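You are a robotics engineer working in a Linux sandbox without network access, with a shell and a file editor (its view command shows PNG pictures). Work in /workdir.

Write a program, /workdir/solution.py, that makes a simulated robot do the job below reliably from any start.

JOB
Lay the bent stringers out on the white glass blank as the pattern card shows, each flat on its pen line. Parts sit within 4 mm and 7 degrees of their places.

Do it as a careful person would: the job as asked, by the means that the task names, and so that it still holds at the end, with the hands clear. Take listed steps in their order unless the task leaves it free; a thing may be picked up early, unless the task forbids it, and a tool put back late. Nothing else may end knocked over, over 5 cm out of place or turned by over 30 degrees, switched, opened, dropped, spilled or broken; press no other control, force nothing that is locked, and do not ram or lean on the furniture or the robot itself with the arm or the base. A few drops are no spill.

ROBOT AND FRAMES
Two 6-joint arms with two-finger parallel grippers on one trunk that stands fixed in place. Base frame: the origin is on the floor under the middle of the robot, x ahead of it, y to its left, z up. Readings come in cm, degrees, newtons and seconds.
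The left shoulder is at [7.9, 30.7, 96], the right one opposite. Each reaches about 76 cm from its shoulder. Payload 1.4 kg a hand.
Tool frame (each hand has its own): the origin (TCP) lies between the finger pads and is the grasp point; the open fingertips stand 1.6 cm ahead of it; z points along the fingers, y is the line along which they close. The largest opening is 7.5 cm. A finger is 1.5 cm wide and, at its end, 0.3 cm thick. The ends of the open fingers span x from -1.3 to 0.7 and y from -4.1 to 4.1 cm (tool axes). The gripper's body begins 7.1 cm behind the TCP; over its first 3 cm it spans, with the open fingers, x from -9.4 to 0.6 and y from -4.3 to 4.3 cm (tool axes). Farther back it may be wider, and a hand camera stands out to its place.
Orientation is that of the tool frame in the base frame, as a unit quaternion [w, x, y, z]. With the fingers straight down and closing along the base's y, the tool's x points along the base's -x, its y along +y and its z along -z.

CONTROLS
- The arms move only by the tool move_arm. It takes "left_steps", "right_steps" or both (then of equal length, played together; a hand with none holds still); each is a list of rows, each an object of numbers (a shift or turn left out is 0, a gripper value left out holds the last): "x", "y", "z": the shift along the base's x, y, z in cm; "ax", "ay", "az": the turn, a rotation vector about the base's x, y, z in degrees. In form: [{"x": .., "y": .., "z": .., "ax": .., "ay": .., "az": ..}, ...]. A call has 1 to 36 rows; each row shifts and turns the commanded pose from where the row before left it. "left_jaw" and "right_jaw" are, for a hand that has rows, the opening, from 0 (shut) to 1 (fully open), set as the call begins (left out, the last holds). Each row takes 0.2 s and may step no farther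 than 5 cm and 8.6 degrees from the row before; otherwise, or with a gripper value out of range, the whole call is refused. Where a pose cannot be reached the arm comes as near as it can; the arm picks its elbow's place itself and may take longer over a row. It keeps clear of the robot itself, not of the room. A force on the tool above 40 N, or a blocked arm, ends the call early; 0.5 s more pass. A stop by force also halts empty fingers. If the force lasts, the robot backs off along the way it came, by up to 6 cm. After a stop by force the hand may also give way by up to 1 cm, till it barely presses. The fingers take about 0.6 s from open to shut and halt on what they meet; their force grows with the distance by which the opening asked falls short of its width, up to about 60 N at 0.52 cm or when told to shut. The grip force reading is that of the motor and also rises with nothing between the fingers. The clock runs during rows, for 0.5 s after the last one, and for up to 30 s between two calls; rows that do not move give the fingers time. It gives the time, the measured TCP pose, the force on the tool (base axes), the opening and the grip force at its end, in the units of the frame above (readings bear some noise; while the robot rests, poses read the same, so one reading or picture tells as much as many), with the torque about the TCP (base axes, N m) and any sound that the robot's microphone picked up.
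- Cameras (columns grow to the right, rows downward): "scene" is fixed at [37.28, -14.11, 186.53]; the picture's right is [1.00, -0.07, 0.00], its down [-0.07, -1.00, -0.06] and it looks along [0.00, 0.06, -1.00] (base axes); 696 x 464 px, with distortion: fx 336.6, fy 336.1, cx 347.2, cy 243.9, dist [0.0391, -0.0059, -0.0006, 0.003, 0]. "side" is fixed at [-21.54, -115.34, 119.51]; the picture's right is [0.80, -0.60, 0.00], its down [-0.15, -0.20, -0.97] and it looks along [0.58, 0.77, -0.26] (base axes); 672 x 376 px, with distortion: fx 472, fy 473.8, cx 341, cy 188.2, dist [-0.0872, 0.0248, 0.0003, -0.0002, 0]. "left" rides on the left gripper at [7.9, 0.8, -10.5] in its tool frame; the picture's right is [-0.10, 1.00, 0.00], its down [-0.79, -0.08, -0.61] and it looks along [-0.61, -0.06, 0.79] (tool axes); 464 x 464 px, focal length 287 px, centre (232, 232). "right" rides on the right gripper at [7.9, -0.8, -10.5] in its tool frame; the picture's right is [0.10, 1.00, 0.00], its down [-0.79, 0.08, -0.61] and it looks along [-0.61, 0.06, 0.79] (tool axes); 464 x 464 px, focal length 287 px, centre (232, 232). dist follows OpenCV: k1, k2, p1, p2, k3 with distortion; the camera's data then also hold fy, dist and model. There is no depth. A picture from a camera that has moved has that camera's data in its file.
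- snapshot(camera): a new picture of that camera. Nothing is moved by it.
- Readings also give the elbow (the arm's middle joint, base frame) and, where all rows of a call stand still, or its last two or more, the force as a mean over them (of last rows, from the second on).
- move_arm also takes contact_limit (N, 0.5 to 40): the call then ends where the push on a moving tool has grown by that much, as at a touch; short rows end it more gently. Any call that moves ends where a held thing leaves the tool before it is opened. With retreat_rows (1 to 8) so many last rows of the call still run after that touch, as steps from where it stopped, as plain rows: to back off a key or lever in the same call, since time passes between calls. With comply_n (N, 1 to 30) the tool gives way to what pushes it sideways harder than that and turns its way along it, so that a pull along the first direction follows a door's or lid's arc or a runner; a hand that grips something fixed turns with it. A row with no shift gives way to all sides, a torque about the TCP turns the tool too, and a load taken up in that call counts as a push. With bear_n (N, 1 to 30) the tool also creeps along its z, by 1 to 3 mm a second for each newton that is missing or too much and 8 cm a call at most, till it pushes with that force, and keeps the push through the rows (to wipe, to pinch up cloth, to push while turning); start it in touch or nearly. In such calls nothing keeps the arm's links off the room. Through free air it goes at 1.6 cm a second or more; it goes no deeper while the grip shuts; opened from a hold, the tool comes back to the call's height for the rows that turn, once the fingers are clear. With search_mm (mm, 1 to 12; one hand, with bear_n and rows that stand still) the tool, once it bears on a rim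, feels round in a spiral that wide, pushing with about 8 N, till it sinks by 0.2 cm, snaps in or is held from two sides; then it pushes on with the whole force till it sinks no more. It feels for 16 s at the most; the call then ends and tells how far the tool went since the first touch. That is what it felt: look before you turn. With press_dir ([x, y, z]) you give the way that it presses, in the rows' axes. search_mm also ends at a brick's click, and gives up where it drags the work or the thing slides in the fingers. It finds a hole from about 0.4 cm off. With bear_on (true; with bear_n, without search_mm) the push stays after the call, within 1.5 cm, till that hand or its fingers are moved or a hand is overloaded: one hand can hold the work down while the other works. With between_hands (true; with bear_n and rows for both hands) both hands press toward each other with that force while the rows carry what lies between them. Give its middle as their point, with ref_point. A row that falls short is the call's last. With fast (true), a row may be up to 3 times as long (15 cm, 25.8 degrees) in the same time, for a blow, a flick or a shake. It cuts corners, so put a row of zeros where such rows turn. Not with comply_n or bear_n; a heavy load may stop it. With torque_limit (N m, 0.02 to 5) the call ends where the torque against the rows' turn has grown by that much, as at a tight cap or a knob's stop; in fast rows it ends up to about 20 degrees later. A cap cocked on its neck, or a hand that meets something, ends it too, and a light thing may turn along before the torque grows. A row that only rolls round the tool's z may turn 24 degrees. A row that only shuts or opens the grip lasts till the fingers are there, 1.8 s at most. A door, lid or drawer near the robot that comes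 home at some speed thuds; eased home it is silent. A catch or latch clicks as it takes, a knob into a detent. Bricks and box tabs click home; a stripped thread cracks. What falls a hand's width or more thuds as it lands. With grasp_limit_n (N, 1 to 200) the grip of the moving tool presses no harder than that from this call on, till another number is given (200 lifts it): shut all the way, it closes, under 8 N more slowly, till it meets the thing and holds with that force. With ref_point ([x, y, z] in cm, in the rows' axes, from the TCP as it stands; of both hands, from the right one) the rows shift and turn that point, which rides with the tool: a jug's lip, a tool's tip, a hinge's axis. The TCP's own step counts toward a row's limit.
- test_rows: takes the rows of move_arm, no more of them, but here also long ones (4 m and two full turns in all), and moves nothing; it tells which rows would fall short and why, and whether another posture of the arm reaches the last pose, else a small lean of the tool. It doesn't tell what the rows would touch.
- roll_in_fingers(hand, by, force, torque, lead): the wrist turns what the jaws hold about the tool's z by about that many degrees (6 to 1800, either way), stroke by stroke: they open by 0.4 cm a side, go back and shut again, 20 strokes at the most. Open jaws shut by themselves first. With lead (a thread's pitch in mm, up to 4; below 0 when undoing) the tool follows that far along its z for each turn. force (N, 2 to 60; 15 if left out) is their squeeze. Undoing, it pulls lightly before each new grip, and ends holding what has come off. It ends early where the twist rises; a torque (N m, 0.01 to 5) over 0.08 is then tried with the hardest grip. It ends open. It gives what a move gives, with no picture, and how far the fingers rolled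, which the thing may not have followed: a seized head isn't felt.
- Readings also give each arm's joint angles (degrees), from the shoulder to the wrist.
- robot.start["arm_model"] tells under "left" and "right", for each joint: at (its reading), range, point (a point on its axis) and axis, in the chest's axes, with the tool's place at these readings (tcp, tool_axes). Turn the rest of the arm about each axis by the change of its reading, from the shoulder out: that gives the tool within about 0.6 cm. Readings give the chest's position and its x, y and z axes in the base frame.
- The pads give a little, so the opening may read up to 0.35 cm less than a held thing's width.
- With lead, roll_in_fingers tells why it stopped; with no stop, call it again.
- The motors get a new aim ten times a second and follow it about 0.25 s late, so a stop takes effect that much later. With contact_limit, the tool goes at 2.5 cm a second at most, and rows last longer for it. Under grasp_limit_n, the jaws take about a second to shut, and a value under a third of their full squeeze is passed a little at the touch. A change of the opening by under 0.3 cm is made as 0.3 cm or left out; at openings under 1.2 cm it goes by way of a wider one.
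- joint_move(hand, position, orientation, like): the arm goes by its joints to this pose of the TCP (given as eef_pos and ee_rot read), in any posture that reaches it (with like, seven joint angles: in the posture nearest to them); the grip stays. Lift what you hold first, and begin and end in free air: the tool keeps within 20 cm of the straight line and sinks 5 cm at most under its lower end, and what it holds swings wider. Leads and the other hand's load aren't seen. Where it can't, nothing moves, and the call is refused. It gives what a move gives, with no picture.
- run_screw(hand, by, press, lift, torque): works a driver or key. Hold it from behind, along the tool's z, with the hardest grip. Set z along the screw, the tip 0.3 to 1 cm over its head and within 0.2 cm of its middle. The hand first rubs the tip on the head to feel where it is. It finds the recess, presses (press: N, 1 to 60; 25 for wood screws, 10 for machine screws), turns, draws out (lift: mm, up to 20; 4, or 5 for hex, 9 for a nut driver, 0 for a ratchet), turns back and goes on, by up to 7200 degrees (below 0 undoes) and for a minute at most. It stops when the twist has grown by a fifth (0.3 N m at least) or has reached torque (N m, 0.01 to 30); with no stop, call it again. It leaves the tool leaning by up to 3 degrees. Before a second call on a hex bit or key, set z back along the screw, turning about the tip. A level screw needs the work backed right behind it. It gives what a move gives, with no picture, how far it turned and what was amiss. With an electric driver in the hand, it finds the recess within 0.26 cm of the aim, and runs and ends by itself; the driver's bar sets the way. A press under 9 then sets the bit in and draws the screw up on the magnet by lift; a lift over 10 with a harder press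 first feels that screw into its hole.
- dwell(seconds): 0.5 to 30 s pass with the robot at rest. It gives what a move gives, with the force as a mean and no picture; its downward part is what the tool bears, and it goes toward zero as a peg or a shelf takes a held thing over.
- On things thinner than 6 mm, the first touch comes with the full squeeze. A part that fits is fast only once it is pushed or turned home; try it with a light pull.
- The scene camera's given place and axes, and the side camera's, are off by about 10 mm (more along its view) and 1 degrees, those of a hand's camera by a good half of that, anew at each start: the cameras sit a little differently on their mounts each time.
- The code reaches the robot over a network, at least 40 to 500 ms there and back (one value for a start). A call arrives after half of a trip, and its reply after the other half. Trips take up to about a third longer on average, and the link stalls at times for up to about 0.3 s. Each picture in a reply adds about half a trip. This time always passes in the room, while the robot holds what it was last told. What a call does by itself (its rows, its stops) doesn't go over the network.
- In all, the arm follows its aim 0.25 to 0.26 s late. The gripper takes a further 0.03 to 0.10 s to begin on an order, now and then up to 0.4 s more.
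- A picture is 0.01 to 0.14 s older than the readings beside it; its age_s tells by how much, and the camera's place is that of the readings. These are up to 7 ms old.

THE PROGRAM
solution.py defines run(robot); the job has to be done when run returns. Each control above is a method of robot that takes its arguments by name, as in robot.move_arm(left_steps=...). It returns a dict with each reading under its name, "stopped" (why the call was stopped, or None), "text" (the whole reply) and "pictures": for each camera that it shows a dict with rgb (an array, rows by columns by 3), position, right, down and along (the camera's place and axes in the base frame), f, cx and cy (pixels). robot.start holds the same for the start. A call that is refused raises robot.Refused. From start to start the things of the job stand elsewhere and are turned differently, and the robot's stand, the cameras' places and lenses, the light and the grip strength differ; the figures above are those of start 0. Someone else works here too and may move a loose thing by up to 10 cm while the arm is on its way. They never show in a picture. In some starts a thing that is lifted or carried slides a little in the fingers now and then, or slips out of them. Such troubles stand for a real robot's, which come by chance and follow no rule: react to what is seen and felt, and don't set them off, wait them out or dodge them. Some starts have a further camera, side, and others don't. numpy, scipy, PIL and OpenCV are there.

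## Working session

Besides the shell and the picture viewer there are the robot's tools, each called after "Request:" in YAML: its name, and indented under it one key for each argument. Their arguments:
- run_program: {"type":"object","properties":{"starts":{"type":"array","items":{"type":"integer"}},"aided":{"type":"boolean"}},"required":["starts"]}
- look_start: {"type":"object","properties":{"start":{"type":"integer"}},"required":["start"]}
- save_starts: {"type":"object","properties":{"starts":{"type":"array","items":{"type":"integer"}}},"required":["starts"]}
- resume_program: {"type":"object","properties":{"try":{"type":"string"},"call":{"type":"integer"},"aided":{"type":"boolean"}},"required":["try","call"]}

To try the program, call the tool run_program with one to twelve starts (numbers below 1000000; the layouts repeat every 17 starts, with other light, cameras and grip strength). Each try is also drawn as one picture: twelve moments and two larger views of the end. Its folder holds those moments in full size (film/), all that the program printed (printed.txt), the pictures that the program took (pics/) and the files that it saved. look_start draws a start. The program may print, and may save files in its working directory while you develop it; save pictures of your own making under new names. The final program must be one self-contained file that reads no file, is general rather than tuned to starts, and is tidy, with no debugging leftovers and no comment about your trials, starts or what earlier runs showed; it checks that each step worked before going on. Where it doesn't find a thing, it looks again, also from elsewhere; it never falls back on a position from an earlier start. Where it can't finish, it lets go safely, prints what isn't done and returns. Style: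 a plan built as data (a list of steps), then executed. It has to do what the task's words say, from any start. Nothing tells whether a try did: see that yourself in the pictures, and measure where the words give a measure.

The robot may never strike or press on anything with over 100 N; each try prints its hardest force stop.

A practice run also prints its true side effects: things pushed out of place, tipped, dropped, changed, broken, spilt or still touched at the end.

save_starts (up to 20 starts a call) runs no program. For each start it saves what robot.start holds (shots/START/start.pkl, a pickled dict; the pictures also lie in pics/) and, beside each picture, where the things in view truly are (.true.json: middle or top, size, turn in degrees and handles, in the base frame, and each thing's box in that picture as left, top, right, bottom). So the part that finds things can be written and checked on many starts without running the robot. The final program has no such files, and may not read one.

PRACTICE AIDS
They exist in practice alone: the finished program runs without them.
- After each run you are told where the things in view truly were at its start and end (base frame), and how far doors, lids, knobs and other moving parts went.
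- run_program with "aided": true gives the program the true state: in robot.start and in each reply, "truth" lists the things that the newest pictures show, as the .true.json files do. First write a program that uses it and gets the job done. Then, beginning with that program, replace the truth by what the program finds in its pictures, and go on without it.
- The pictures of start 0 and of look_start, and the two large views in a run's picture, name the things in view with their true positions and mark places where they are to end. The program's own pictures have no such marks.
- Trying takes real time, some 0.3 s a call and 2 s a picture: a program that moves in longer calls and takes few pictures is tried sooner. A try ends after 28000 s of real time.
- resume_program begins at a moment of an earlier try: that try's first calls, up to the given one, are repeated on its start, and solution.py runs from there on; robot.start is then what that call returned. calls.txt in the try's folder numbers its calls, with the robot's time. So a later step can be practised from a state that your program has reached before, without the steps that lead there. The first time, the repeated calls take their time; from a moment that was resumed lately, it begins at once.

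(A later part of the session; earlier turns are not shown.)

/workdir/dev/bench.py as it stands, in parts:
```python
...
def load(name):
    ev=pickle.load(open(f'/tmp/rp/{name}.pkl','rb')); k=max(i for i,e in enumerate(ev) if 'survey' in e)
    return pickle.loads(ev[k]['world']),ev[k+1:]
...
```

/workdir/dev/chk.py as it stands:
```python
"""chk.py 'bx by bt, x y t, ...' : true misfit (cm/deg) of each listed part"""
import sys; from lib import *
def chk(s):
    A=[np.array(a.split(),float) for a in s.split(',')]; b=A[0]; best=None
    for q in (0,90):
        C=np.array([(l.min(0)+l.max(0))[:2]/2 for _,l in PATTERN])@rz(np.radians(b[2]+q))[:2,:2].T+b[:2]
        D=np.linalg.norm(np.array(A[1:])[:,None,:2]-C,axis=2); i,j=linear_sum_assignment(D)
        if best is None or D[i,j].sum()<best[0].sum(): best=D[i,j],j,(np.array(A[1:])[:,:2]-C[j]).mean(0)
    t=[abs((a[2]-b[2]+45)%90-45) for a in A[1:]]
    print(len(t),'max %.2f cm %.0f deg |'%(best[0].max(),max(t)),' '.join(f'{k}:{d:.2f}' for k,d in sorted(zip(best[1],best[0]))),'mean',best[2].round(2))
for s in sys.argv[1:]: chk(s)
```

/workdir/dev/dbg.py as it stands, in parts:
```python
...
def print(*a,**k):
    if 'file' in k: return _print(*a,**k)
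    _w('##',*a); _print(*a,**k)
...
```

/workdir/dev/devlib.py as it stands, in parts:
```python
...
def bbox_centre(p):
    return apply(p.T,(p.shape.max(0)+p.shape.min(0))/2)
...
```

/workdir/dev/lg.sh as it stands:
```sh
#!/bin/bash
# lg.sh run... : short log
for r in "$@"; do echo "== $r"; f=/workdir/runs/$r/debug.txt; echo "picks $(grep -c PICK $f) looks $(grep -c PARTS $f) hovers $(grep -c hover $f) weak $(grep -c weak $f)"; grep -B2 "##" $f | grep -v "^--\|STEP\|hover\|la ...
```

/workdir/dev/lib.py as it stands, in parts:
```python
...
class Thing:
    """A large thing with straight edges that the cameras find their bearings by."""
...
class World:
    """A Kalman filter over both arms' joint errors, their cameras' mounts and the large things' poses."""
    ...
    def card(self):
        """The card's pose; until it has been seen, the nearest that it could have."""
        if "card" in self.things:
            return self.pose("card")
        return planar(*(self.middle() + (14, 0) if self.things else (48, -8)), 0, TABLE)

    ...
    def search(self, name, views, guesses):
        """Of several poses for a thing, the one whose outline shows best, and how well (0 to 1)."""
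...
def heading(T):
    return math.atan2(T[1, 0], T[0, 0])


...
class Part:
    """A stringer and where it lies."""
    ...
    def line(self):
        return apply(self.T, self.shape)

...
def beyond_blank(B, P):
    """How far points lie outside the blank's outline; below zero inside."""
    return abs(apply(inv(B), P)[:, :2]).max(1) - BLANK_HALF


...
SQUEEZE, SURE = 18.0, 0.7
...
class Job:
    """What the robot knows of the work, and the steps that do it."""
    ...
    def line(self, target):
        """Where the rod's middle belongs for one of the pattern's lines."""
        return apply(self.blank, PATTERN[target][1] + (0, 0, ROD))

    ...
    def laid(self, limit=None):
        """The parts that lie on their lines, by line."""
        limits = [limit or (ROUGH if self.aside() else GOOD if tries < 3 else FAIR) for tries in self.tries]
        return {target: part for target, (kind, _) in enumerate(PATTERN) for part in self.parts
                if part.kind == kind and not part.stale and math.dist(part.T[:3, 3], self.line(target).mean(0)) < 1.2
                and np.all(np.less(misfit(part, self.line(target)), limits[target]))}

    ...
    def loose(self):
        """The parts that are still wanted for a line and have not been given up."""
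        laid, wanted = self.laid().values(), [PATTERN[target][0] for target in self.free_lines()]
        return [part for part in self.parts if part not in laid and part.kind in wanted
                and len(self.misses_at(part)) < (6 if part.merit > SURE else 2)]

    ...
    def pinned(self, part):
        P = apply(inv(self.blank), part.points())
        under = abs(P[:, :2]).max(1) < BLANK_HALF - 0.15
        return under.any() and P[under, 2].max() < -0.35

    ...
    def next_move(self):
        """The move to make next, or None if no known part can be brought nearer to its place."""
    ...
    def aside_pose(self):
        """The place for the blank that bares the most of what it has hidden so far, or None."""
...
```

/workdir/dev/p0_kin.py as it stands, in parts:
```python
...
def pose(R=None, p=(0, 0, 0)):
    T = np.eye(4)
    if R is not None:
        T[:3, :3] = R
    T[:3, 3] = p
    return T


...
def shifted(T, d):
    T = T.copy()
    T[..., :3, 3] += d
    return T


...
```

```bash
cd /workdir/dev && export OMP_NUM_THREADS=1 OPENBLAS_NUM_THREADS=1; python3 chk.py "32.4 -13.5 -65,41.7 -17.0 -65,28.9 -22.9 -154,23.2 -10.2 115,35.8 -4.3 26,33.5 -14.1 25,31.2 -13.2 -155,21.5 -9.5 114,43.4 -17.5 -66,36.4 -2.8 24,28.4 -24.3 -155,25.0 -16.9 -155,39.7 -10.2 25,29.4 -7.1 114,35.2 -20.0 -65" \
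"38.8 -17.8 0,45.6 -10.7 1,31.8 -24.8 -90,45.8 -24.9 -90,31.7 -11.0 92,39.7 -17.0 90,38.0 -18.6 -89,30.6 -26.0 -89,47.1 -25.9 0,30.5 -9.5 91,46.9 -9.7 0,38.7 -25.7 -90,38.7 -9.8 91,45.9 -17.9 0,31.6 -17.8 -179" \
"42.7 -11.6 -18,51.6 -7.2 -19,34.0 -15.8 162,47.1 -20.4 -109,38.4 -2.8 71,41.7 -12.0 -108,43.7 -11.0 72,32.3 -16.9 161,53.0 -6.5 -18,37.5 -1.3 72,47.9 -22.0 -109,40.1 -19.1 -108,45.3 -3.9 71,49.5 -13.8 -19,35.8 -9.2 162" \
"47.6 -5.9 174,39.8 -12.1 175,41.2 1.6 85,55.2 0.4 -7,53.8 -13.5 -96,48.4 -5.1 84,46.6 -6.8 -97,40.1 3.3 85,54.9 -14.9 -96,38.6 -13.2 174,56.7 1.3 -6,46.8 -13.9 -96,48.4 2.1 85,40.5 -5.3 174,54.8 -6.5 -6" \
"38.6 -12.3 92,31.8 -19.6 -178,45.8 -19.0 -88,31.3 -5.5 92,45.2 -4.9 3,37.7 -11.5 -178,39.6 -13.1 2,30.8 -20.8 -178,30.1 -4.4 92,46.5 -3.7 2,47.2 -20.2 -88,30.5 -12.5 -178,46.8 -12.0 2,38.4 -5.2 92,38.8 -19.6 -88" \
"43.5 -2.5 -90,36.6 -9.5 180,50.5 4.6 0,36.5 4.6 90,50.3 -9.5 -90,44.3 -3.2 0,42.4 -1.6 179,35.3 -10.7 180,51.7 -10.7 -90,51.8 5.6 0,35.2 5.8 89,51.7 -2.6 0,35.5 -2.6 180,43.5 -9.8 -90,43.5 4.7 90" \
"49.6 -2.8 -90,42.4 4.1 90,56.5 -9.7 -90,42.7 -9.9 -180,56.5 4.2 0,50.6 -3.6 1,48.7 -2.0 -179,41.2 5.1 90,57.8 -10.9 -89,57.7 5.6 0,41.4 -11.0 -179,57.7 -2.8 1,41.5 -2.8 -179,49.7 -10.2 -90,49.5 4.3 91" \
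"28.6 -16.6 -92,21.8 -9.5 89,35.4 -23.8 -92,21.4 -23.4 178,35.6 -9.8 -2,27.8 -15.7 178,29.5 -17.5 -2,37.1 -8.5 -2,20.2 -24.6 178,36.6 -25.0 -92,20.6 -8.0 89,20.5 -16.4 178,36.7 -16.7 -2,28.8 -9.5 88,28.5 -23.7 -92" \
"35.9 -8.6 87,28.4 -15.2 177,29.4 -1.2 86,42.4 -15.9 -93,43.2 -2.0 -3,35.2 -7.8 177,36.8 -9.5 -3,27.3 -16.4 177,28.2 0.0 87,43.8 -17.3 -92,44.6 -1.0 -3,27.9 -8.0 177,44.0 -9.0 -3,36.4 -1.4 86,35.5 -15.8 -93"; ./lg.sh 029_start{59,60,61,62,63,64,65,66,67} | grep -v STEP;  python3 s6.py 024 025 026 027 028 029| tail -30
```

```text
14 max 0.26 cm 1 deg | 0:0.11 1:0.11 2:0.10 3:0.20 4:0.13 5:0.03 6:0.15 7:0.10 8:0.13 9:0.06 10:0.13 11:0.06 12:0.26 13:0.24 mean [-0.02 -0.07]
14 max 0.22 cm 2 deg | 0:0.22 1:0.14 2:0.22 3:0.14 4:0.00 5:0.00 6:0.10 7:0.14 8:0.14 9:0.10 10:0.00 11:0.22 12:0.14 13:0.14 mean [-0.04 -0.01]
14 max 0.32 cm 1 deg | 0:0.12 1:0.17 2:0.20 3:0.07 4:0.32 5:0.08 6:0.10 7:0.09 8:0.10 9:0.21 10:0.18 11:0.23 12:0.04 13:0.05 mean [0.01 0.04]
14 max 0.28 cm 1 deg | 0:0.11 1:0.01 2:0.10 3:0.01 4:0.12 5:0.13 6:0.26 7:0.28 8:0.07 9:0.09 10:0.16 11:0.07 12:0.14 13:0.16 mean [-0.04  0.  ]
14 max 0.22 cm 1 deg | 0:0.08 1:0.02 2:0.08 3:0.11 4:0.07 5:0.12 6:0.22 7:0.12 8:0.08 9:0.08 10:0.12 11:0.11 12:0.04 13:0.11 mean [0.01 0.01]
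14 max 0.22 cm 1 deg | 0:0.20 1:0.00 2:0.10 3:0.14 4:0.10 5:0.14 6:0.10 7:0.00 8:0.14 9:0.22 10:0.00 11:0.14 12:0.14 13:0.10 mean [-0.01  0.01]
14 max 0.36 cm 1 deg | 0:0.14 1:0.10 2:0.10 3:0.22 4:0.22 5:0.36 6:0.14 7:0.00 8:0.00 9:0.00 10:0.14 11:0.00 12:0.10 13:0.22 mean [-0.04 -0.03]
14 max 0.24 cm 1 deg | 0:0.06 1:0.12 2:0.24 3:0.19 4:0.15 5:0.15 6:0.06 7:0.12 8:0.18 9:0.10 10:0.11 11:0.08 12:0.07 13:0.18 mean [0.01 0.02]
14 max 0.20 cm 1 deg | 0:0.13 1:0.06 2:0.15 3:0.04 4:0.14 5:0.16 6:0.06 7:0.18 8:0.20 9:0.07 10:0.03 11:0.03 12:0.16 13:0.12 mean [ 0.04 -0.01]
== 029_start59
picks 19 looks 8 hovers 44 weak 1
[66] PICK v0 black [38.4  4.6 75.1] ->4 left cost 1.4 open 1.7 pr False z [ 0.03  0.06 -1.  ] share 0.97 moved 0.33 4.5
[71]   shut w 0.00 off [-0.02  0.    0.12] F [-5.  3.  1.]
[71] ##  black 0.00 cm apart
[483] find blank [32.38 14.39 76.3 ] 0.7557823351470225
[622] find blank [ 32.38 -13.61  74.8 ] 0.8948915467436691
[635] CHECK 12 0:0.08/0 1:0.05/1 2:0.13/1 3:0.21/1 5:0.07/1 6:0.14/1 7:0.10/0 8:0.15/1 9:0.10/0 11:0.06/0 12:0.19/0 13:0.24/1
[694] CHECK 14 0:0.07/0 1:0.05/0 2:0.15/1 3:0.21/1 4:0.13/0 5:0.08/1 6:0.17/1 7:0.09/0 8:0.16/0 9:0.12/0 10:0.13/1 11:0.09/0 12:0.20/0 13:0.23/1
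[696] END 14 [ 32.3  -13.53  74.87] t=1477
== 029_start60
picks 16 looks 6 hovers 39 weak 2
[380] find blank [39.09  9.48 76.3 ] 0.7150388233948254
[516] find blank [ 38.59 -17.77  74.8 ] 0.8990738203740659
[529] CHECK 13 0:0.16/1 1:0.15/0 2:0.18/2 4:0.08/0 5:0.05/0 6:0.10/0 7:0.17/0 8:0.12/1 9:0.14/1 10:0.05/1 11:0.21/0 12:0.12/0 13:0.15/0
[563] CHECK 14 0:0.17/1 1:0.14/0 2:0.18/2 3:0.11/1 4:0.08/0 5:0.05/0 6:0.11/0 7:0.18/0 8:0.12/1 9:0.15/1 10:0.06/1 11:0.21/0 12:0.13/0 13:0.13/0
[565] END 14 [ 38.69 -17.81  74.98] t=1375
== 029_start61
picks 18 looks 8 hovers 47 weak 1
[95] PICK v6 red [ 33.6 -23.4  74.3] ->3 right cost 0.2 open 1.7 pr True z [ 0.05  0.01 -1.  ] share 0.97 moved 0.03 0.2
[100] ## arm stopped: stopped in row 1 (right hand): 
[449] find blank [42.42 18.72 76.3 ] 0.7478594283310214
[581] find blank [ 42.67 -11.78  74.8 ] 0.8816543739646543
[594] CHECK 12 0:0.03/1 1:0.16/1 3:0.14/0 4:0.19/0 5:0.13/0 6:0.06/1 7:0.03/0 8:0.08/0 9:0.11/0 10:0.11/0 11:0.15/0 12:0.09/1
[655] CHECK 14 0:0.03/1 1:0.18/1 2:0.15/0 3:0.14/0 4:0.19/0 5:0.12/0 6:0.07/1 7:0.03/0 8:0.08/0 9:0.11/0 10:0.11/0 11:0.16/0 12:0.09/1 13:0.08/0
[657] END 14 [ 42.64 -11.51  74.9 ] t=1491
== 029_start62
picks 18 looks 4 hovers 47 weak 0
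[322] PICK v50 orange [48.6 -5.9 75. ] ->12 right cost 0.7 open 1.7 pr True z [ 0.02  0.18 -0.98] share 0.97 moved 0.01 0.1
[327] ## arm stopped: stopped in row 2 (right hand): 
[521] CHECK 14 0:0.12/1 1:0.20/0 2:0.18/1 3:0.24/0 4:0.11/0 5:0.04/0 6:0.05/0 7:0.03/0 8:0.06/0 9:0.14/1 10:0.17/0 11:0.06/0 12:0.09/0 13:0.13/1
[523] END 14 [47.5  -5.88 74.86] t=888
== 029_start63
picks 20 looks 3 hovers 51 weak 2
[425] CHECK 10 0:0.12/0 1:0.07/0 3:0.20/0 4:0.18/0 5:0.07/0 6:0.11/0 7:0.13/0 10:0.06/0 11:0.19/0 13:0.05/0
[537] CHECK 14 0:0.08/0 1:0.10/0 2:0.15/0 3:0.05/0 4:0.08/0 5:0.09/0 6:0.12/0 7:0.05/0 8:0.04/0 9:0.02/0 10:0.17/0 11:0.09/0 12:0.10/0 13:0.12/0
[539] END 14 [ 38.55 -12.34  74.87] t=1112
== 029_start64
picks 16 looks 3 hovers 45 weak 0
[439] CHECK 13 0:0.14/0 1:0.01/0 2:0.10/0 3:0.15/0 4:0.08/0 6:0.09/0 7:0.05/0 8:0.16/0 9:0.18/1 10:0.03/0 11:0.10/0 12:0.12/0 13:0.08/0
[475] CHECK 14 0:0.14/0 1:0.02/0 2:0.08/0 3:0.16/0 4:0.07/0 5:0.13/1 6:0.09/0 7:0.05/0 8:0.16/0 9:0.18/1 10:0.05/0 11:0.11/0 12:0.12/0 13:0.08/0
[477] END 14 [43.46 -2.47 74.88] t=903
== 029_start65
picks 15 looks 2 hovers 37 weak 0
[428] CHECK 14 0:0.19/0 1:0.13/1 2:0.07/0 3:0.21/0 4:0.17/0 5:0.16/0 6:0.07/0 7:0.15/0 8:0.09/1 9:0.06/0 10:0.09/1 11:0.16/0 12:0.11/0 13:0.12/0
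[430] END 14 [49.54 -2.89 74.86] t=830
== 029_start66
picks 17 looks 5 hovers 44 weak 0
[114] PICK v12 black [ 42.7 -11.4  75.3] ->0 right cost 1.0 open 1.7 pr False z [-0.23  0.41 -0.88] share 0.89 moved 0.10 2.9
[120]   shut w 0.00 off [-0.03 -0.09  0.18] F [1. 0. 0.]
[120] ##  black 0.00 cm apart
[482] CHECK 14 0:0.02/0 1:0.02/0 2:0.17/0 3:0.17/0 4:0.09/0 5:0.16/1 6:0.07/0 7:0.13/0 8:0.12/0 9:0.10/0 10:0.08/1 11:0.05/0 12:0.08/0 13:0.11/0
[484] END 14 [ 28.49 -16.61  74.92] t=860
== 029_start67
picks 15 looks 4 hovers 36 weak 0
[401] CHECK 13 0:0.11/0 1:0.16/1 2:0.10/0 3:0.11/0 4:0.12/0 5:0.03/0 6:0.08/0 8:0.11/0 9:0.11/0 10:0.12/0 11:0.21/0 12:0.06/0 13:0.05/0
[440] CHECK 14 0:0.12/0 1:0.16/1 2:0.09/0 3:0.15/0 4:0.11/0 5:0.04/0 6:0.08/0 7:0.07/0 8:0.10/0 9:0.10/0 10:0.12/0 11:0.20/0 12:0.06/0 13:0.07/0
[442] END 14 [35.77 -8.7  74.95] t=788
024_start42 green [ 35.5 -14.3  74.4] right [-0.02 -0.   -1.  ] [ 1.   1.  74.4  0.   6.5  0.2  1.6]
025_start50 red [ 37.3 -22.6  74.4] right [ 0.    0.2  -0.98] [ 1.    1.   74.4  11.48 10.5   0.19  1.6 ]
026_start43 blue [ 46.5 -16.5  75. ] right [ 0.1  -0.13 -0.99] [ 1.    1.   75.    8.11  6.1   0.22  2.1 ]
027_start34 black [ 39.5 -16.1  75. ] right [-0.01  0.   -1.  ] [ 1.    1.   75.    0.    7.4   0.19  1.6 ]
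027_start36 green [49.5  8.1 75.1] left [ 0.    0.01 -1.  ] [ 1.    1.   75.1   0.    6.4   0.21  2.  ]
028_start51 red [ 38. -17.  75.] right [-0. -0. -1.] [ 1.   1.  75.   0.   7.3  0.2  1.6]
028_start57 red [ 32.6 -19.3  74.3] right [ 0.01  0.01 -1.  ] [ 1.    1.   74.3   0.   10.8   0.18  1.7 ]
029_start61 red [ 33.6 -23.4  74.3] right [ 0.05  0.01 -1.  ] [ 1.   1.  74.3  0.  11.1  0.2  1.6]
029_start62 orange [48.6 -5.9 75. ] right [ 0.02  0.18 -0.98] [ 1.    1.   75.   11.48  9.4   0.21  1.3 ]
632 445.0
74 74.2 18 0.0 F [ 6.24  8.5  11.13]
74.2 74.55 64 4.0 F [ 5.4   7.7  10.71]
74.55 75.3 226 5.0 F [5.15 7.   9.6 ]
75.3 78 137 0.0 F [5.06 6.8  9.7 ]
```

```bash
cd /workdir/dev && export OMP_NUM_THREADS=1 OPENBLAS_NUM_THREADS=1; cat cmp.py; tail -3 truths.txt; grep "laid\|PICK" ../runs/029_start65/debug.txt | cut -c1-150
```

```text
"""cmp.py : own end estimate against the true end state (truths.txt); the blank's turn is taken from the own estimate when within rounding"""
from devlib import *
for l in open('truths.txt'):
    run,s=l.split(' ',1)
    if sys.argv[1:] and not any(run.startswith(a) for a in sys.argv[1:]): continue
    A=np.array([a.split() for a in s.split(',')],float); b,A=A[0],A[1:]
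    E=pickle.load(open(f'../runs/{run}/end.pkl','rb')); B=E['blank']
    own=np.array([bbox_centre(Part(k,T)) for k,T in E['parts']])-B[:3,3]
    true=A[:,:2]-b[:2]; D=np.linalg.norm(true[:,None]-own[:,:2],axis=2); i,j=linear_sum_assignment(D)
    d=true[i]-own[j,:2]; t=true[i]
    turn=(t[:,0]*d[:,1]-t[:,1]*d[:,0]).sum()/(t**2).sum(); scale=(t*d).sum()/(t**2).sum()
    dt=(b[2]-np.degrees(heading(B))+45)%90-45
    a=heading(B)+turn; C=np.array([(l.min(0)+l.max(0))[:2]/2 for _,l in PATTERN])@rz(a)[:2,:2].T
    m=np.linalg.norm(true[:,None]-C,axis=2).min(1)
    print(run,'true-own mean',d.mean(0),'rest',(d-d.mean(0)).std().round(3),'turn %.2f (blank %.2f) scale %.4f'%(np.degrees(turn),dt,scale),'z',own[j,2].mean().round(2),own[j,2].std().round(2),'| true max %.2f'%m.max())
026_start49 28.6 -16.6 -92,35.3 -23.9 -92,35.7 -9.8 -2,21.4 -23.5 179,21.8 -9.3 88,27.9 -15.7 179,29.4 -17.5 -2,20.2 -24.5 178,37.0 -8.6 -2,36.6 -25.0 -92,20.6 -8.3 89,20.5 -16.3 178,36.6 -16.8 -2,28.7 -9.3 89,28.4 -23.7 -92
026_start35 37.7 -24.8 3,44.3 -17.6 3,45.1 -31.3 -87,30.5 -18.1 93,31.0 -32.0 -177,37.0 -25.7 -87,38.5 -23.9 93,30.0 -33.6 -177,45.5 -16.1 4,29.1 -16.9 93,46.3 -32.5 -86,37.4 -16.6 93,38.1 -32.8 -87,30.6 -25.3 -177,44.9 -24.4 3
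026_start36 41.8 -24.2 -7,47.8 -32.1 -99,33.8 -30.1 173,35.6 -16.4 82,49.9 -18.2 -8,42.8 -23.4 83,40.8 -25.0 -98,51.0 -17.1 -7,48.8 -33.4 -96,32.6 -31.3 173,34.8 -15.3 83,42.8 -16.2 82,40.7 -32.3 -98,34.7 -23.1 172,48.9 -25.1 -7
[67] PICK v0 green [48.9  0.5 75. ] ->11 right cost 1.2 open 1.7 pr True z [-0.05  0.17 -0.98] share 0.98 moved 0.02 0.2 t=264
[86]   laid v3 share 0.98 [0.13 0.21] 1
[88] PICK v4 red [ 46.4 -12.8  75. ] ->1 right cost 1.2 open 1.7 pr True z [ 0.02  0.18 -0.98] share 0.97 moved 0.03 0.2 t=315
[107]   laid v7 share 0.97 [0.1  0.51] 2
[110] PICK v8 red [52.6  1.5 74.9] ->5 left cost 1.6 open 1.7 pr True z [ 0.12 -0.32 -0.94] share 0.97 moved 0.01 0.2 t=352
[137]   laid v13 share 0.97 [0.35 0.23] 2
[139] PICK v14 red [42.3  4.5 75. ] ->5 left cost 0.5 open 1.7 pr True z [-0.01 -0.   -1.  ] share 0.97 moved 0.04 0.2 t=398
[161]   laid v18 share 0.97 [0.17 0.78] 3
[164] PICK v19 black [36.6 10.3 74.9] ->0 right cost 1.8 open 1.7 pr False z [ 0.16  0.2  -0.97] share 0.98 moved 0.07 0.6 t=443
[186]   laid v22 share 0.98 [0.15 0.15] 4
[188] PICK v23 black [42.8  6.7 74.7] ->6 right cost 2.4 open 1.2 pr True z [ 0.    0.34 -0.94] share 0.97 moved 0.05 0.2 t=469
[207]   laid v26 share 0.98 [0.11 0.24] 5
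[210] PICK v27 black [46.6 21.8 76. ] ->4 left cost 0.6 open 1.7 pr False z [ 0.  0. -1.] share 0.97 moved 0.07 0.2 t=501
[227]   laid v30 share 0.98 [0.15 0.24] 6
[229] PICK v31 orange [50.2 19.9 75.8] ->9 left cost 1.4 open 1.7 pr False z [-0.    0.35 -0.94] share 0.97 moved 0.10 0.6 t=524
[251]   laid v34 share 0.97 [0.01 0.18] 7
[253] PICK v35 red [34.8  1.4 74.4] ->3 left cost 1.6 open 1.7 pr True z [-0.24 -0.16 -0.96] share 0.97 moved 0.04 0.3 t=550
[276]   laid v39 share 0.97 [0.15 0.15] 8
[279] PICK v40 red [ 54.  -32.8  75.8] ->7 right cost 1.6 open 1.2 pr True z [ 0.01  0.02 -1.  ] share 0.97 moved 0.06 0.5 t=589
[298]   laid v43 share 0.97 [0.16 0.09] 9
[301] PICK v44 orange [42.1 19.9 75.9] ->12 left cost 2.0 open 1.7 pr False z [ 0.   -0.5  -0.87] share 0.97 moved 0.07 0.2 t=629
[320]   laid v47 share 0.97 [0.07 0.23] 10
[322] PICK v48 black [54.9 30.4 75.8] ->2 left cost 2.3 open 1.7 pr False z [ 0.36 -0.35 -0.87] share 0.97 moved 0.02 0.1 t=663
[340]   laid v51 share 0.98 [0.07 0.14] 11
[343] PICK v52 blue [ 53.2 -44.9  75.8] ->13 right cost 2.3 open 1.7 pr True z [ 0.12  0.15 -0.98] share 0.97 moved 0.07 0.6 t=689
[362]   laid v55 share 0.97 [0.12 0.31] 12
[364] PICK v56 green [ 60.8 -44.1  75.1] ->8 right cost 6.8 open 1.2 pr True z [ 0.32 -0.09 -0.94] share 0.98 moved 0.11 0.5 t=719
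[394]   laid v62 share 0.98 [0.04 0.84] 13
[396] PICK v63 blue [ 57.9 -43.9  75.8] ->10 right cost 6.1 open 1.2 pr True z [ 0.19 -0.36 -0.91] share 0.97 moved 0.04 0.4 t=772
[415]   laid v66 share 0.97 [0.06 0.6 ] 14
```

```bash
cd /workdir/dev && export OMP_NUM_THREADS=1 OPENBLAS_NUM_THREADS=1; cat >> truths.txt <<'EOF'
028_start51 46.6 -11.2 168,41.2 -2.9 77,52.0 -19.6 -102,38.2 -16.8 168,54.7 -5.9 -12,45.7 -12.1 -102,47.6 -10.7 77,36.9 -17.5 168,56.5 -4.9 -12,40.3 -1.5 79,52.8 -20.9 -102,48.4 -3.3 78,45.0 -19.1 -102,39.7 -9.9 168,53.8 -12.7 -13
028_start53 49.0 0.4 -5,55.4 -7.1 -95,41.3 -5.9 174,42.8 8.0 84,56.5 6.9 -5,49.8 1.2 86,48.0 -0.5 -95,57.9 7.9 -4,56.5 -8.2 -95,40.1 -7.0 175,41.4 9.1 84,49.6 8.5 85,48.4 -7.6 -95,41.9 1.1 175,56.3 0.0 -4
028_start55 37.9 -0.6 -93,31.0 6.7 88,30.5 -7.3 178,45.2 6.1 -2,44.6 -7.9 -92,37.0 0.1 177,38.8 -1.4 -3,29.3 -8.3 178,45.7 -9.3 -93,46.6 7.3 -3,30.1 8.1 87,29.7 -0.3 177,46.1 -1.0 -3,38.1 6.6 87,37.6 -7.7 -93
028_start56 43.5 -2.5 -90,50.4 -9.4 -90,36.4 4.5 90,50.5 4.5 -1,36.6 -9.5 -180,44.3 -3.3 0,42.4 -1.7 180,35.4 -10.7 180,35.4 5.7 90,51.7 -10.9 -89,51.8 5.6 0,35.3 -2.5 180,51.7 -2.6 0,43.5 4.5 89,43.5 -9.8 -90
028_start57 48.5 -2.5 -90,41.7 -9.6 180,55.6 4.4 0,41.6 4.5 90,55.4 -9.5 -90,49.3 -3.5 -1,47.8 -1.6 -179,56.8 -10.7 -89,56.6 5.6 -1,40.5 -10.6 -180,40.3 5.5 91,40.4 -2.5 -180,56.4 -2.5 0,48.4 4.7 90,48.6 -9.6 -90
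029_start61 42.7 -11.6 -18,51.6 -7.2 -19,34.0 -15.8 162,47.1 -20.4 -109,38.4 -2.8 71,41.7 -12.0 -108,43.7 -11.0 72,32.3 -16.9 161,53.0 -6.5 -18,37.5 -1.3 72,47.9 -22.0 -109,40.1 -19.1 -108,45.3 -3.9 71,49.5 -13.8 -19,35.8 -9.2 162
029_start62 47.6 -5.9 174,39.8 -12.1 175,41.2 1.6 85,55.2 0.4 -7,53.8 -13.5 -96,48.4 -5.1 84,46.6 -6.8 -97,40.1 3.3 85,54.9 -14.9 -96,38.6 -13.2 174,56.7 1.3 -6,46.8 -13.9 -96,48.4 2.1 85,40.5 -5.3 174,54.8 -6.5 -6
029_start65 49.6 -2.8 -90,42.4 4.1 90,56.5 -9.7 -90,42.7 -9.9 -180,56.5 4.2 0,50.6 -3.6 1,48.7 -2.0 -179,41.2 5.1 90,57.8 -10.9 -89,57.7 5.6 0,41.4 -11.0 -179,57.7 -2.8 1,41.5 -2.8 -179,49.7 -10.2 -90,49.5 4.3 91
EOF
python3 cmp.py 028 029
python3 - <<'EOF'
from devlib import *
for l in open('truths.txt'):
    run,s=l.split(' ',1)
    if run not in('029_start65','029_start61'): continue
    A=np.array([a.split() for a in s.split(',')],float); b,A=A[0],A[1:]
    E=pickle.load(open(f'../runs/{run}/end.pkl','rb')); B=E['blank']; print(run,np.degrees(heading(B)))
    own=np.array([bbox_centre(Part(k,T)) for k,T in E['parts']])-B[:3,3]
    true=A[:,:2]-b[:2]; D=np.linalg.norm(true[:,None]-own[:,:2],axis=2); i,j=linear_sum_assignment(D)
    for a,c in zip(i,j): print(E['parts'][c][0],true[a],own[c].round(2),(true[a]-own[c,:2]).round(2))
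EOF
```

```text
028_start51 true-own mean [ 0.02 -0.03] rest 0.039 turn 0.25 (blank 0.07) scale 0.0001 z 0.1 0.06 | true max 0.23
028_start53 true-own mean [-0.01  0.03] rest 0.042 turn 0.01 (blank -0.38) scale 0.0037 z 0.09 0.03 | true max 0.23
028_start55 true-own mean [-0.01  0.01] rest 0.033 turn -0.03 (blank -0.35) scale 0.0013 z 0.1 0.08 | true max 0.24
028_start56 true-own mean [0.02 0.02] rest 0.041 turn -0.25 (blank -0.21) scale 0.0012 z 0.08 0.05 | true max 0.20
028_start57 true-own mean [0.01 0.01] rest 0.032 turn 0.10 (blank 0.07) scale -0.0004 z 0.1 0.07 | true max 0.22
029_start61 true-own mean [0.01 0.05] rest 0.033 turn -0.03 (blank 0.43) scale 0.0010 z 0.1 0.06 | true max 0.27
029_start62 true-own mean [-0.04  0.01] rest 0.03 turn -0.03 (blank -0.22) scale -0.0010 z 0.09 0.05 | true max 0.27
029_start65 true-own mean [-0.01 -0.08] rest 0.028 turn -0.04 (blank -0.44) scale -0.0010 z 0.06 0.07 | true max 0.28
029_start61 -18.43105887441333
black [8.9 4.4] [ 8.85  4.41 -0.  ] [ 0.05 -0.01]
black [-8.7 -4.2] [-8.74 -4.28  0.18] [0.04 0.08]
black [ 4.4 -8.8] [ 4.37 -8.86  0.04] [0.03 0.06]
black [-4.3  8.8] [-4.32  8.76  0.13] [0.02 0.04]
orange [-1.  -0.4] [-1.   -0.5   0.11] [0.  0.1]
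orange [1.  0.6] [1.01 0.52 0.1 ] [-0.01  0.08]
red [-10.4  -5.3] [-10.37  -5.3    0.22] [-0.03 -0.  ]
red [10.3  5.1] [10.29  5.04 -0.01] [0.01 0.06]
red [-5.2 10.3] [-5.19 10.23  0.13] [-0.01  0.07]
red [  5.2 -10.4] [  5.18 -10.4    0.07] [ 0.02 -0.  ]
green [-2.6 -7.5] [-2.64 -7.55  0.14] [0.04 0.05]
green [2.6 7.7] [2.63 7.65 0.07] [-0.03  0.05]
blue [ 6.8 -2.2] [ 6.78 -2.22  0.03] [0.02 0.02]
blue [-6.9  2.4] [-6.94  2.26  0.15] [0.04 0.14]
029_start65 -89.55503374629227
black [-7.2  6.9] [-7.21  6.92  0.14] [ 0.01 -0.02]
black [ 6.9 -6.9] [ 6.92 -6.83 -0.04] [-0.02 -0.07]
black [-6.9 -7.1] [-6.9  -7.08  0.12] [ 0.   -0.02]
black [6.9 7. ] [6.9  7.09 0.01] [-0.   -0.09]
orange [ 1.  -0.8] [ 0.98 -0.73  0.05] [ 0.02 -0.07]
orange [-0.9  0.8] [-0.89  0.83  0.07] [-0.01 -0.03]
red [-8.4  7.9] [-8.36  8.03  0.17] [-0.04 -0.13]
red [ 8.2 -8.1] [ 8.22 -8.01 -0.03] [-0.02 -0.09]
red [8.1 8.4] [8.1  8.47 0.02] [-0.   -0.07]
red [-8.2 -8.2] [-8.21 -8.14  0.15] [ 0.01 -0.06]
green [8.1 0. ] [ 8.16  0.11 -0.03] [-0.06 -0.11]
green [-8.1  0. ] [-8.08  0.09  0.13] [-0.02 -0.09]
blue [ 0.1 -7.4] [ 0.1  -7.31  0.06] [-0.   -0.09]
blue [-0.1  7.1] [-0.12  7.22  0.08] [ 0.02 -0.12]
```

```bash
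cd /workdir/dev && ls ../runs/028_start52/ ../runs/028_start51; cat devlib.py; ls *.py | tr '\n' ' '; grep -l "job_" *.py; grep STEP ../runs/028_start52/debug.txt
```

```text
../runs/028_start51:
calls.txt
debug.txt
end.pkl
film
film.png
job_479.pkl
job_529.pkl
job_544.pkl
job_64.pkl
pics
printed.txt
replies.pkl
solution.py
views.pkl

../runs/028_start52/:
calls.txt
debug.txt
end.pkl
film
film.png
job_394.pkl
job_455.pkl
job_571.pkl
job_622.pkl
job_637.pkl
job_64.pkl
pics
printed.txt
replies.pkl
solution.py
views.pkl
from lib import *; from common import save; import pickle,time,sys,glob,warnings
warnings.simplefilter('ignore')
np.set_printoptions(precision=2,suppress=True,linewidth=170)
def topv(v,T,half,ppc,z):
    g=(np.arange(int(2*half*ppc))+.5)/ppc-half; X,Y=np.meshgrid(g,-g)
    uv=v.project(apply(T,np.stack([X,Y,X*0+z],-1))); im=sample(v.rgb.astype(np.float32),uv); im[sample(v.hidden,uv,1,True)>0]=np.nan; return im
def survey_world(L):
    mounts={h:inv(read_pose(L['start'],h))@View(L['start']['pictures'][h]).T for h in SIDE}
    W=World(mounts); l,b,r=L['layout']
    W.put('blank',blank_at(planar(b[0],b[1],b[2]-np.pi/2,74.85),pen=False))
    for n,q in (('left',l),('right',r)): W.put(n,slab_at(planar(q[0],q[1],q[2]-np.pi/2,75)))
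    V=[hand_view(e['pic'],e['h'],e['w'],mounts[e['h']]) for e in L['views']]
    build_world(W,V)
    return W,V
def draw_lines(im,v,lines,col,k=1,dots=False):
    for line in lines:
        P=along_lines([line],0.25,0)[0]; ok=(P-v.T[:3,3])@v.T[:3,2]>2
        for u,w in (v.project(P[ok])+.5)*k-.5:
            if 0<=u<im.shape[1] and 0<=w<im.shape[0]: im[int(round(w))%im.shape[0],int(round(u))%im.shape[1]]=col
def bright(rgb):
    return (255*np.clip(rgb/np.percentile(rgb,99.5),0,1)**0.7).astype(np.uint8)
def sheet(ims,n,path='/tmp/a.png'):
    ims=list(ims)+[ims[0]*0]*(-len(ims)%n)
    save(path,np.vstack([np.hstack(ims[i:i+n]) for i in range(0,len(ims),n)]))
def world_of(run):
    import os
    p='/tmp/w_'+os.path.basename(run)+'.pkl'
    L=pickle.load(open(run+'/log.pkl','rb'))
    if not os.path.exists(p): pickle.dump(survey_world(L),open(p,'wb'))
    return (*pickle.load(open(p,'rb')),L)
NAMES={'long corner stringer':'black','short corner stringer':'red','hook stringer':'orange','square loop stringer':'green','zigzag stringer':'blue'}
def runs_all(): return sorted(glob.glob('../runs/00[89]_start*')+glob.glob('../runs/010_start*'),key=lambda r:int(r.split('start')[1]))
def truths(L):
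    th={}
    for T in L['truth']:
        for t in (T if isinstance(T,list) else T['things']): th[(t['name'],tuple(t['centre']))]=t
    return list(th.values())
def bbox_centre(p):
    return apply(p.T,(p.shape.max(0)+p.shape.min(0))/2)
def pic_of(run,n):
    import json
    f=glob.glob(f'{run}/pics/{n:03d}_*.json')[0]; d=json.load(open(f)); d['rgb']=cv2.imread(f[:-4]+'png')[...,::-1].copy(); return f.split('_')[-1][:-5],d
b1.py b2.py b3.py b4.py b5.py b6.py b7.py b8.py b9.py bench.py chk.py cmp.py common.py dbg.py devlib.py e1.py e2.py e3.py e4.py e5.py e6.py e7.py kin0.py lib.py mk.py p0_kin.py p1_model.py p2_view.py p3_world.py p4_parts.py p5_arm.py p6_grasp.py p7_job.py probe1.py probe2.py probe3.py probe4.py r.py replay.py rp.py s.py s2.py s3.py s4.py s5.py s6.py sub.py t1.py t10.py t11.py t12.py t13.py t14.py t15.py t16.py t17.py t18.py t19.py t2.py t20.py t21.py t22.py t23.py t24.py t25.py t26.py t27.py t28.py t29.py t3.py t30.py t31.py t32.py t4.py t40.py t41.py t42.py t43.py t44.py t45.py t5.py t50.py t6.py t7.py t8.py t9.py v.py x_beam.py x_lift.py x_tip.py dbg.py
rp.py
t50.py
[0] STEP move the hands aside
[2] STEP find the blank and the slabs
[3] STEP survey the table
[64] STEP lay the stringers out
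[394] STEP look again for missing stringers
[455] STEP fetch stringers from under the blank
[571] STEP put the blank back
[622] STEP check the pattern
```

```bash
cd /workdir/dev && export OMP_NUM_THREADS=1 OPENBLAS_NUM_THREADS=1; cat > t60.py <<'EOF'
"""planner stress: surveyed scenes shifted to other stands"""
from devlib import *
from multiprocessing import Pool
import re
def load(run,which=0):
    f=sorted(glob.glob(f'../runs/{run}/job_*.pkl'),key=lambda f:int(re.search(r'job_(\d+)',f)[1]))[which]
    D=pickle.load(open(f,'rb')); W=World.__new__(World); vars(W).update(D['world']); W.things={}
    for n,t in D['world']['things'].items(): W.things[n]=Thing.__new__(Thing); vars(W.things[n]).update(t)
    J=Job.__new__(Job); vars(J).update(D['job']); J.world=W; J.parts=[]
    for p in D['parts']: q=Part.__new__(Part); vars(q).update(p); J.parts.append(q)
    return J
def shift(J,d):
    d=np.r_[d,0]
    for t in J.world.things.values(): t.base=shifted(t.base,d)
    for p in J.parts: p.T=shifted(p.T,d)
    J.poses={n:shifted(T,d) for n,T in J.poses.items()}; J.blank=J.poses['blank']; J.home=shifted(J.home,d); J.unseen=J.unseen+d
def play_out(J):
    n=0; costs=[]
    for n in range(40):
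        m=J.next_move()
        if not m: break
        costs.append(m.cost); m.part.T=m.goal.T; m.part.stale=False
        if m.goal.target is None: J.parkings+=1
        else: J.tries[m.goal.target]+=1
    return n,costs
def job(a):
    cv2.setNumThreads(1)
    run,stand=a; J=load(run); J.parts=[p for p in J.parts if p.merit>SURE]; t=time.time()
    shift(J,np.array(stand)-J.world.pose('mat')[:2,3])
    n,costs=play_out(J); left=[p for p in J.loose() if not J.pinned(p)]
    s=f"{run} {stand} moves {n} laid {len(J.laid())}/{len(J.parts)} park {J.parkings} maxcost {max(costs):.1f} t {time.time()-t:.0f}"
    for p in left: s+=f"\n    LEFT {p.kind} {p.line()[:,:2].round(0).tolist()} z {p.T[2,3]:.1f}"
    if len(J.parts)<14 or any(map(J.pinned,J.parts)):
        B=J.aside_pose(); s+=' aside '+('NONE' if B is None else f"{(B[:3,3]-J.blank[:3,3]).round(0)} bares {(beyond_blank(B,J.unseen)>1.5).mean():.2f}")
    return s
RUNS=[r.split('/')[-1] for r in sorted(glob.glob('../runs/02[89]_start*'))]
if __name__=='__main__':
    if sys.argv[1]=='mats':
        for r in RUNS: J=load(r); print(r,J.world.pose('mat')[:2,3],J.blank[:2,3]-J.world.pose('mat')[:2,3],len(J.parts),J.world.card()[:2,3]-J.world.pose('mat')[:2,3])
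    else:
        stands=eval(sys.argv[1])
        with Pool(2) as p:
            for s in p.imap(job,[(r,s) for s in stands for r in RUNS]): print(s,flush=True)
EOF
python3 t60.py mats
```

```text
028_start51 [ 48.37 -12.51] [-1.82  1.27] 14 [16.05 -1.63]
028_start52 [48.46  2.47] [-2.87 -3.58] 12 [16.12 -0.69]
028_start53 [48.33 -2.52] [0.77 2.48] 12 [16.21 -0.38]
028_start54 [ 43.39 -12.51] [ 0.05 -0.01] 14 [16.19 -9.52]
028_start55 [38.3  -2.56] [-0.57  1.89] 14 [16.45 -4.43]
028_start56 [43.43 -2.51] [ 0.05 -0.  ] 14 [15.8   6.19]
028_start57 [48.31 -2.49] [ 0.06 -0.01] 14 [16.12 -0.03]
028_start58 [43.31 -7.51] [ 0.06 -0.01] 14 [15.1 -1.6]
029_start59 [ 33.31 -12.49] [-1.18 -0.11] 11 [16.07 -0.03]
029_start60 [ 43.35 -12.54] [-4.5  -4.48] 13 [15.27  3.32]
029_start61 [ 48.3  -12.52] [-5.63  0.99] 13 [15.87  3.95]
029_start62 [48.35 -7.5 ] [-0.88  1.61] 14 [16.06  0.11]
029_start63 [38.37 -7.55] [ 0.16 -4.79] 14 [15.65 -5.08]
029_start64 [43.42 -2.47] [ 0.05 -0.01] 14 [16.48 -0.79]
029_start65 [48.37 -7.5 ] [1.1  4.65] 14 [16.05  1.5 ]
029_start66 [ 33.37 -17.46] [-4.84  0.89] 15 [16.76  0.89]
029_start67 [38.29 -7.6 ] [-2.47 -1.08] 14 [15.6  -4.93]
```

```bash
cd /workdir/dev && export OMP_NUM_THREADS=1 OPENBLAS_NUM_THREADS=1; (python3 t60.py "[(48.4,-17.5),(33.4,2.5),(48.4,2.5),(33.4,-17.5),(38.4,-7.5)]" > /tmp/t60.txt 2>&1 &) ; sleep 570; cat /tmp/t60.txt
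```

```text
028_start51 (48.4, -17.5) moves 15 laid 14/14 park 1 maxcost 6.4 t 10
028_start52 (48.4, -17.5) moves 13 laid 12/12 park 1 maxcost 4.5 t 8 aside [ 0. 26.  1.] bares 1.00
028_start53 (48.4, -17.5) moves 14 laid 12/12 park 2 maxcost 5.0 t 9 aside [ 0. 24.  1.] bares 1.00
028_start54 (48.4, -17.5) moves 15 laid 14/14 park 1 maxcost 4.3 t 9
028_start55 (48.4, -17.5) moves 15 laid 14/14 park 1 maxcost 5.9 t 11
028_start56 (48.4, -17.5) moves 15 laid 14/14 park 1 maxcost 4.3 t 10
028_start57 (48.4, -17.5) moves 16 laid 14/14 park 2 maxcost 6.8 t 11
028_start58 (48.4, -17.5) moves 16 laid 13/14 park 3 maxcost 4.7 t 14
    LEFT black [[59.0, -3.0], [60.0, 3.0], [55.0, 3.0]] z 76.0
029_start59 (48.4, -17.5) moves 12 laid 11/11 park 1 maxcost 4.6 t 6 aside [-2. 27.  1.] bares 1.00
029_start60 (48.4, -17.5) moves 13 laid 11/13 park 2 maxcost 6.3 t 8 aside [ 0. 27.  1.] bares 1.00
029_start61 (48.4, -17.5) moves 12 laid 11/12 park 1 maxcost 4.7 t 6 aside [ 0. 30.  1.] bares 1.00
029_start62 (48.4, -17.5) moves 16 laid 14/14 park 2 maxcost 5.1 t 11
029_start63 (48.4, -17.5) moves 17 laid 14/14 park 3 maxcost 4.5 t 12
029_start64 (48.4, -17.5) moves 15 laid 14/14 park 1 maxcost 4.8 t 10
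029_start65 (48.4, -17.5) moves 17 laid 14/14 park 3 maxcost 16.5 t 12
029_start66 (48.4, -17.5) moves 13 laid 13/13 park 0 maxcost 4.3 t 7 aside [ 0. 24.  1.] bares 1.00
029_start67 (48.4, -17.5) moves 16 laid 14/14 park 2 maxcost 7.1 t 11
028_start51 (33.4, 2.5) moves 14 laid 14/14 park 0 maxcost 4.2 t 8
028_start52 (33.4, 2.5) moves 12 laid 12/12 park 0 maxcost 1.6 t 6 aside [ 0. 26.  1.] bares 1.00
028_start53 (33.4, 2.5) moves 12 laid 12/12 park 0 maxcost 6.1 t 8 aside [  0. -26.   1.] bares 1.00
028_start54 (33.4, 2.5) moves 14 laid 14/14 park 0 maxcost 1.8 t 8
028_start55 (33.4, 2.5) moves 14 laid 14/14 park 0 maxcost 2.2 t 9
028_start56 (33.4, 2.5) moves 15 laid 14/14 park 1 maxcost 4.9 t 10
028_start57 (33.4, 2.5) moves 14 laid 14/14 park 0 maxcost 4.6 t 9
028_start58 (33.4, 2.5) moves 14 laid 14/14 park 0 maxcost 5.6 t 11
029_start59 (33.4, 2.5) moves 11 laid 11/11 park 0 maxcost 2.3 t 6 aside [  0. -27.   1.] bares 1.00
029_start60 (33.4, 2.5) moves 11 laid 11/13 park 0 maxcost 2.9 t 6 aside [  0. -24.   1.] bares 1.00
029_start61 (33.4, 2.5) moves 10 laid 10/12 park 0 maxcost 5.1 t 7
    LEFT green [[14.0, -35.0], [17.0, -32.0], [19.0, -35.0], [16.0, -37.0]] z 74.8 aside [  4. -27.   1.] bares 1.00
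029_start62 (33.4, 2.5) moves 15 laid 14/14 park 1 maxcost 7.0 t 10
029_start63 (33.4, 2.5) moves 14 laid 14/14 park 0 maxcost 2.0 t 8
029_start64 (33.4, 2.5) moves 14 laid 14/14 park 0 maxcost 1.8 t 8
029_start65 (33.4, 2.5) moves 14 laid 14/14 park 0 maxcost 2.0 t 8
029_start66 (33.4, 2.5) moves 13 laid 13/13 park 0 maxcost 3.7 t 7 aside [ 0. 24.  1.] bares 1.00
029_start67 (33.4, 2.5) moves 14 laid 14/14 park 0 maxcost 2.5 t 8
028_start51 (48.4, 2.5) moves 14 laid 14/14 park 0 maxcost 5.1 t 8
028_start52 (48.4, 2.5) moves 12 laid 12/12 park 0 maxcost 3.7 t 5 aside [ -8. -24.   1.] bares 0.97
028_start53 (48.4, 2.5) moves 13 laid 12/12 park 1 maxcost 4.6 t 7 aside [ -9. -24.   1.] bares 1.00
028_start54 (48.4, 2.5) moves 15 laid 14/14 park 1 maxcost 8.9 t 10
028_start55 (48.4, 2.5) moves 14 laid 14/14 park 0 maxcost 5.8 t 8
028_start56 (48.4, 2.5) moves 15 laid 14/14 park 1 maxcost 5.9 t 11
028_start57 (48.4, 2.5) moves 14 laid 14/14 park 0 maxcost 5.4 t 8
028_start58 (48.4, 2.5) moves 14 laid 13/14 park 1 maxcost 8.1 t 10
    LEFT black [[59.0, 17.0], [60.0, 23.0], [55.0, 23.0]] z 76.0
029_start59 (48.4, 2.5) moves 12 laid 11/11 park 1 maxcost 7.8 t 5 aside [ -3. -27.   1.] bares 0.98
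029_start60 (48.4, 2.5) moves 11 laid 11/13 park 0 maxcost 3.1 t 5 aside [-6. 27.  1.] bares 1.00
029_start61 (48.4, 2.5) moves 11 laid 11/12 park 0 maxcost 3.5 t 5 aside [ -6. -24.   1.] bares 1.00
029_start62 (48.4, 2.5) moves 15 laid 14/14 park 1 maxcost 4.6 t 8
029_start63 (48.4, 2.5) moves 14 laid 14/14 park 0 maxcost 4.6 t 7
029_start64 (48.4, 2.5) moves 14 laid 14/14 park 0 maxcost 5.6 t 9
029_start65 (48.4, 2.5) moves 16 laid 14/14 park 2 maxcost 12.4 t 10
029_start66 (48.4, 2.5) moves 13 laid 13/13 park 0 maxcost 7.6 t 7 aside [ -3. -26.   1.] bares 1.00
029_start67 (48.4, 2.5) moves 14 laid 14/14 park 0 maxcost 4.8 t 7
028_start51 (33.4, -17.5) moves 14 laid 14/14 park 0 maxcost 3.5 t 8
028_start52 (33.4, -17.5) moves 12 laid 12/12 park 0 maxcost 2.2 t 6 aside [ 0. 26.  1.] bares 1.00
028_start53 (33.4, -17.5) moves 12 laid 12/12 park 0 maxcost 4.4 t 6 aside [ 0. 24.  1.] bares 1.00
028_start54 (33.4, -17.5) moves 14 laid 14/14 park 0 maxcost 2.4 t 9
028_start55 (33.4, -17.5) moves 14 laid 14/14 park 0 maxcost 4.4 t 9
028_start56 (33.4, -17.5) moves 14 laid 14/14 park 0 maxcost 2.4 t 8
028_start57 (33.4, -17.5) moves 15 laid 14/14 park 1 maxcost 5.4 t 10
028_start58 (33.4, -17.5) moves 14 laid 14/14 park 0 maxcost 4.5 t 8
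029_start59 (33.4, -17.5) moves 11 laid 11/11 park 0 maxcost 2.0 t 5 aside [ 0. 27.  1.] bares 1.00
029_start60 (33.4, -17.5) moves 11 laid 11/13 park 0 maxcost 2.8 t 6 aside [ 0. 27.  1.] bares 1.00
029_start61 (33.4, -17.5) moves 12 laid 11/12 park 1 maxcost 4.0 t 6 aside [ 4. 28.  1.] bares 1.00
029_start62 (33.4, -17.5) moves 14 laid 14/14 park 0 maxcost 5.2 t 9
029_start63 (33.4, -17.5) moves 14 laid 14/14 park 0 maxcost 3.1 t 8
029_start64 (33.4, -17.5) moves 14 laid 14/14 park 0 maxcost 2.0 t 9
029_start65 (33.4, -17.5) moves 14 laid 14/14 park 0 maxcost 1.9 t 8
029_start66 (33.4, -17.5) moves 13 laid 13/13 park 0 maxcost 3.3 t 7 aside [ 0. 24.  1.] bares 1.00
029_start67 (33.4, -17.5) moves 14 laid 14/14 park 0 maxcost 2.8 t 8
028_start51 (38.4, -7.5) moves 14 laid 14/14 park 0 maxcost 3.2 t 8
028_start52 (38.4, -7.5) moves 12 laid 12/12 park 0 maxcost 2.5 t 6 aside [ 0. 26.  1.] bares 1.00
028_start53 (38.4, -7.5) moves 12 laid 12/12 park 0 maxcost 4.7 t 6 aside [ 0. 24.  1.] bares 1.00
028_start54 (38.4, -7.5) moves 14 laid 14/14 park 0 maxcost 1.7 t 7
028_start55 (38.4, -7.5) moves 14 laid 14/14 park 0 maxcost 1.2 t 9
028_start56 (38.4, -7.5) moves 14 laid 14/14 park 0 maxcost 1.3 t 8
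028_start57 (38.4, -7.5) moves 14 laid 14/14 park 0 maxcost 2.3 t 9
028_start58 (38.4, -7.5) moves 14 laid 14/14 park 0 maxcost 6.4 t 10
029_start59 (38.4, -7.5) moves 11 laid 11/11 park 0 maxcost 1.5 t 5 aside [-2. 27.  1.] bares 1.00
029_start60 (38.4, -7.5) moves 11 laid 11/13 park 0 maxcost 1.6 t 6 aside [ 0. 27.  1.] bares 1.00
029_start61 (38.4, -7.5) moves 11 laid 11/12 park 0 maxcost 3.0 t 6 aside [ 0. 30.  1.] bares 1.00
029_start62 (38.4, -7.5) moves 14 laid 14/14 park 0 maxcost 4.7 t 8
029_start63 (38.4, -7.5) moves 14 laid 14/14 park 0 maxcost 2.5 t 8
029_start64 (38.4, -7.5) moves 14 laid 14/14 park 0 maxcost 2.4 t 7
029_start65 (38.4, -7.5) moves 14 laid 14/14 park 0 maxcost 1.7 t 7
029_start66 (38.4, -7.5) moves 13 laid 13/13 park 0 maxcost 1.6 t 5 aside [ 0. 24.  1.] bares 1.00
029_start67 (38.4, -7.5) moves 14 laid 14/14 park 0 maxcost 2.5 t 6
```

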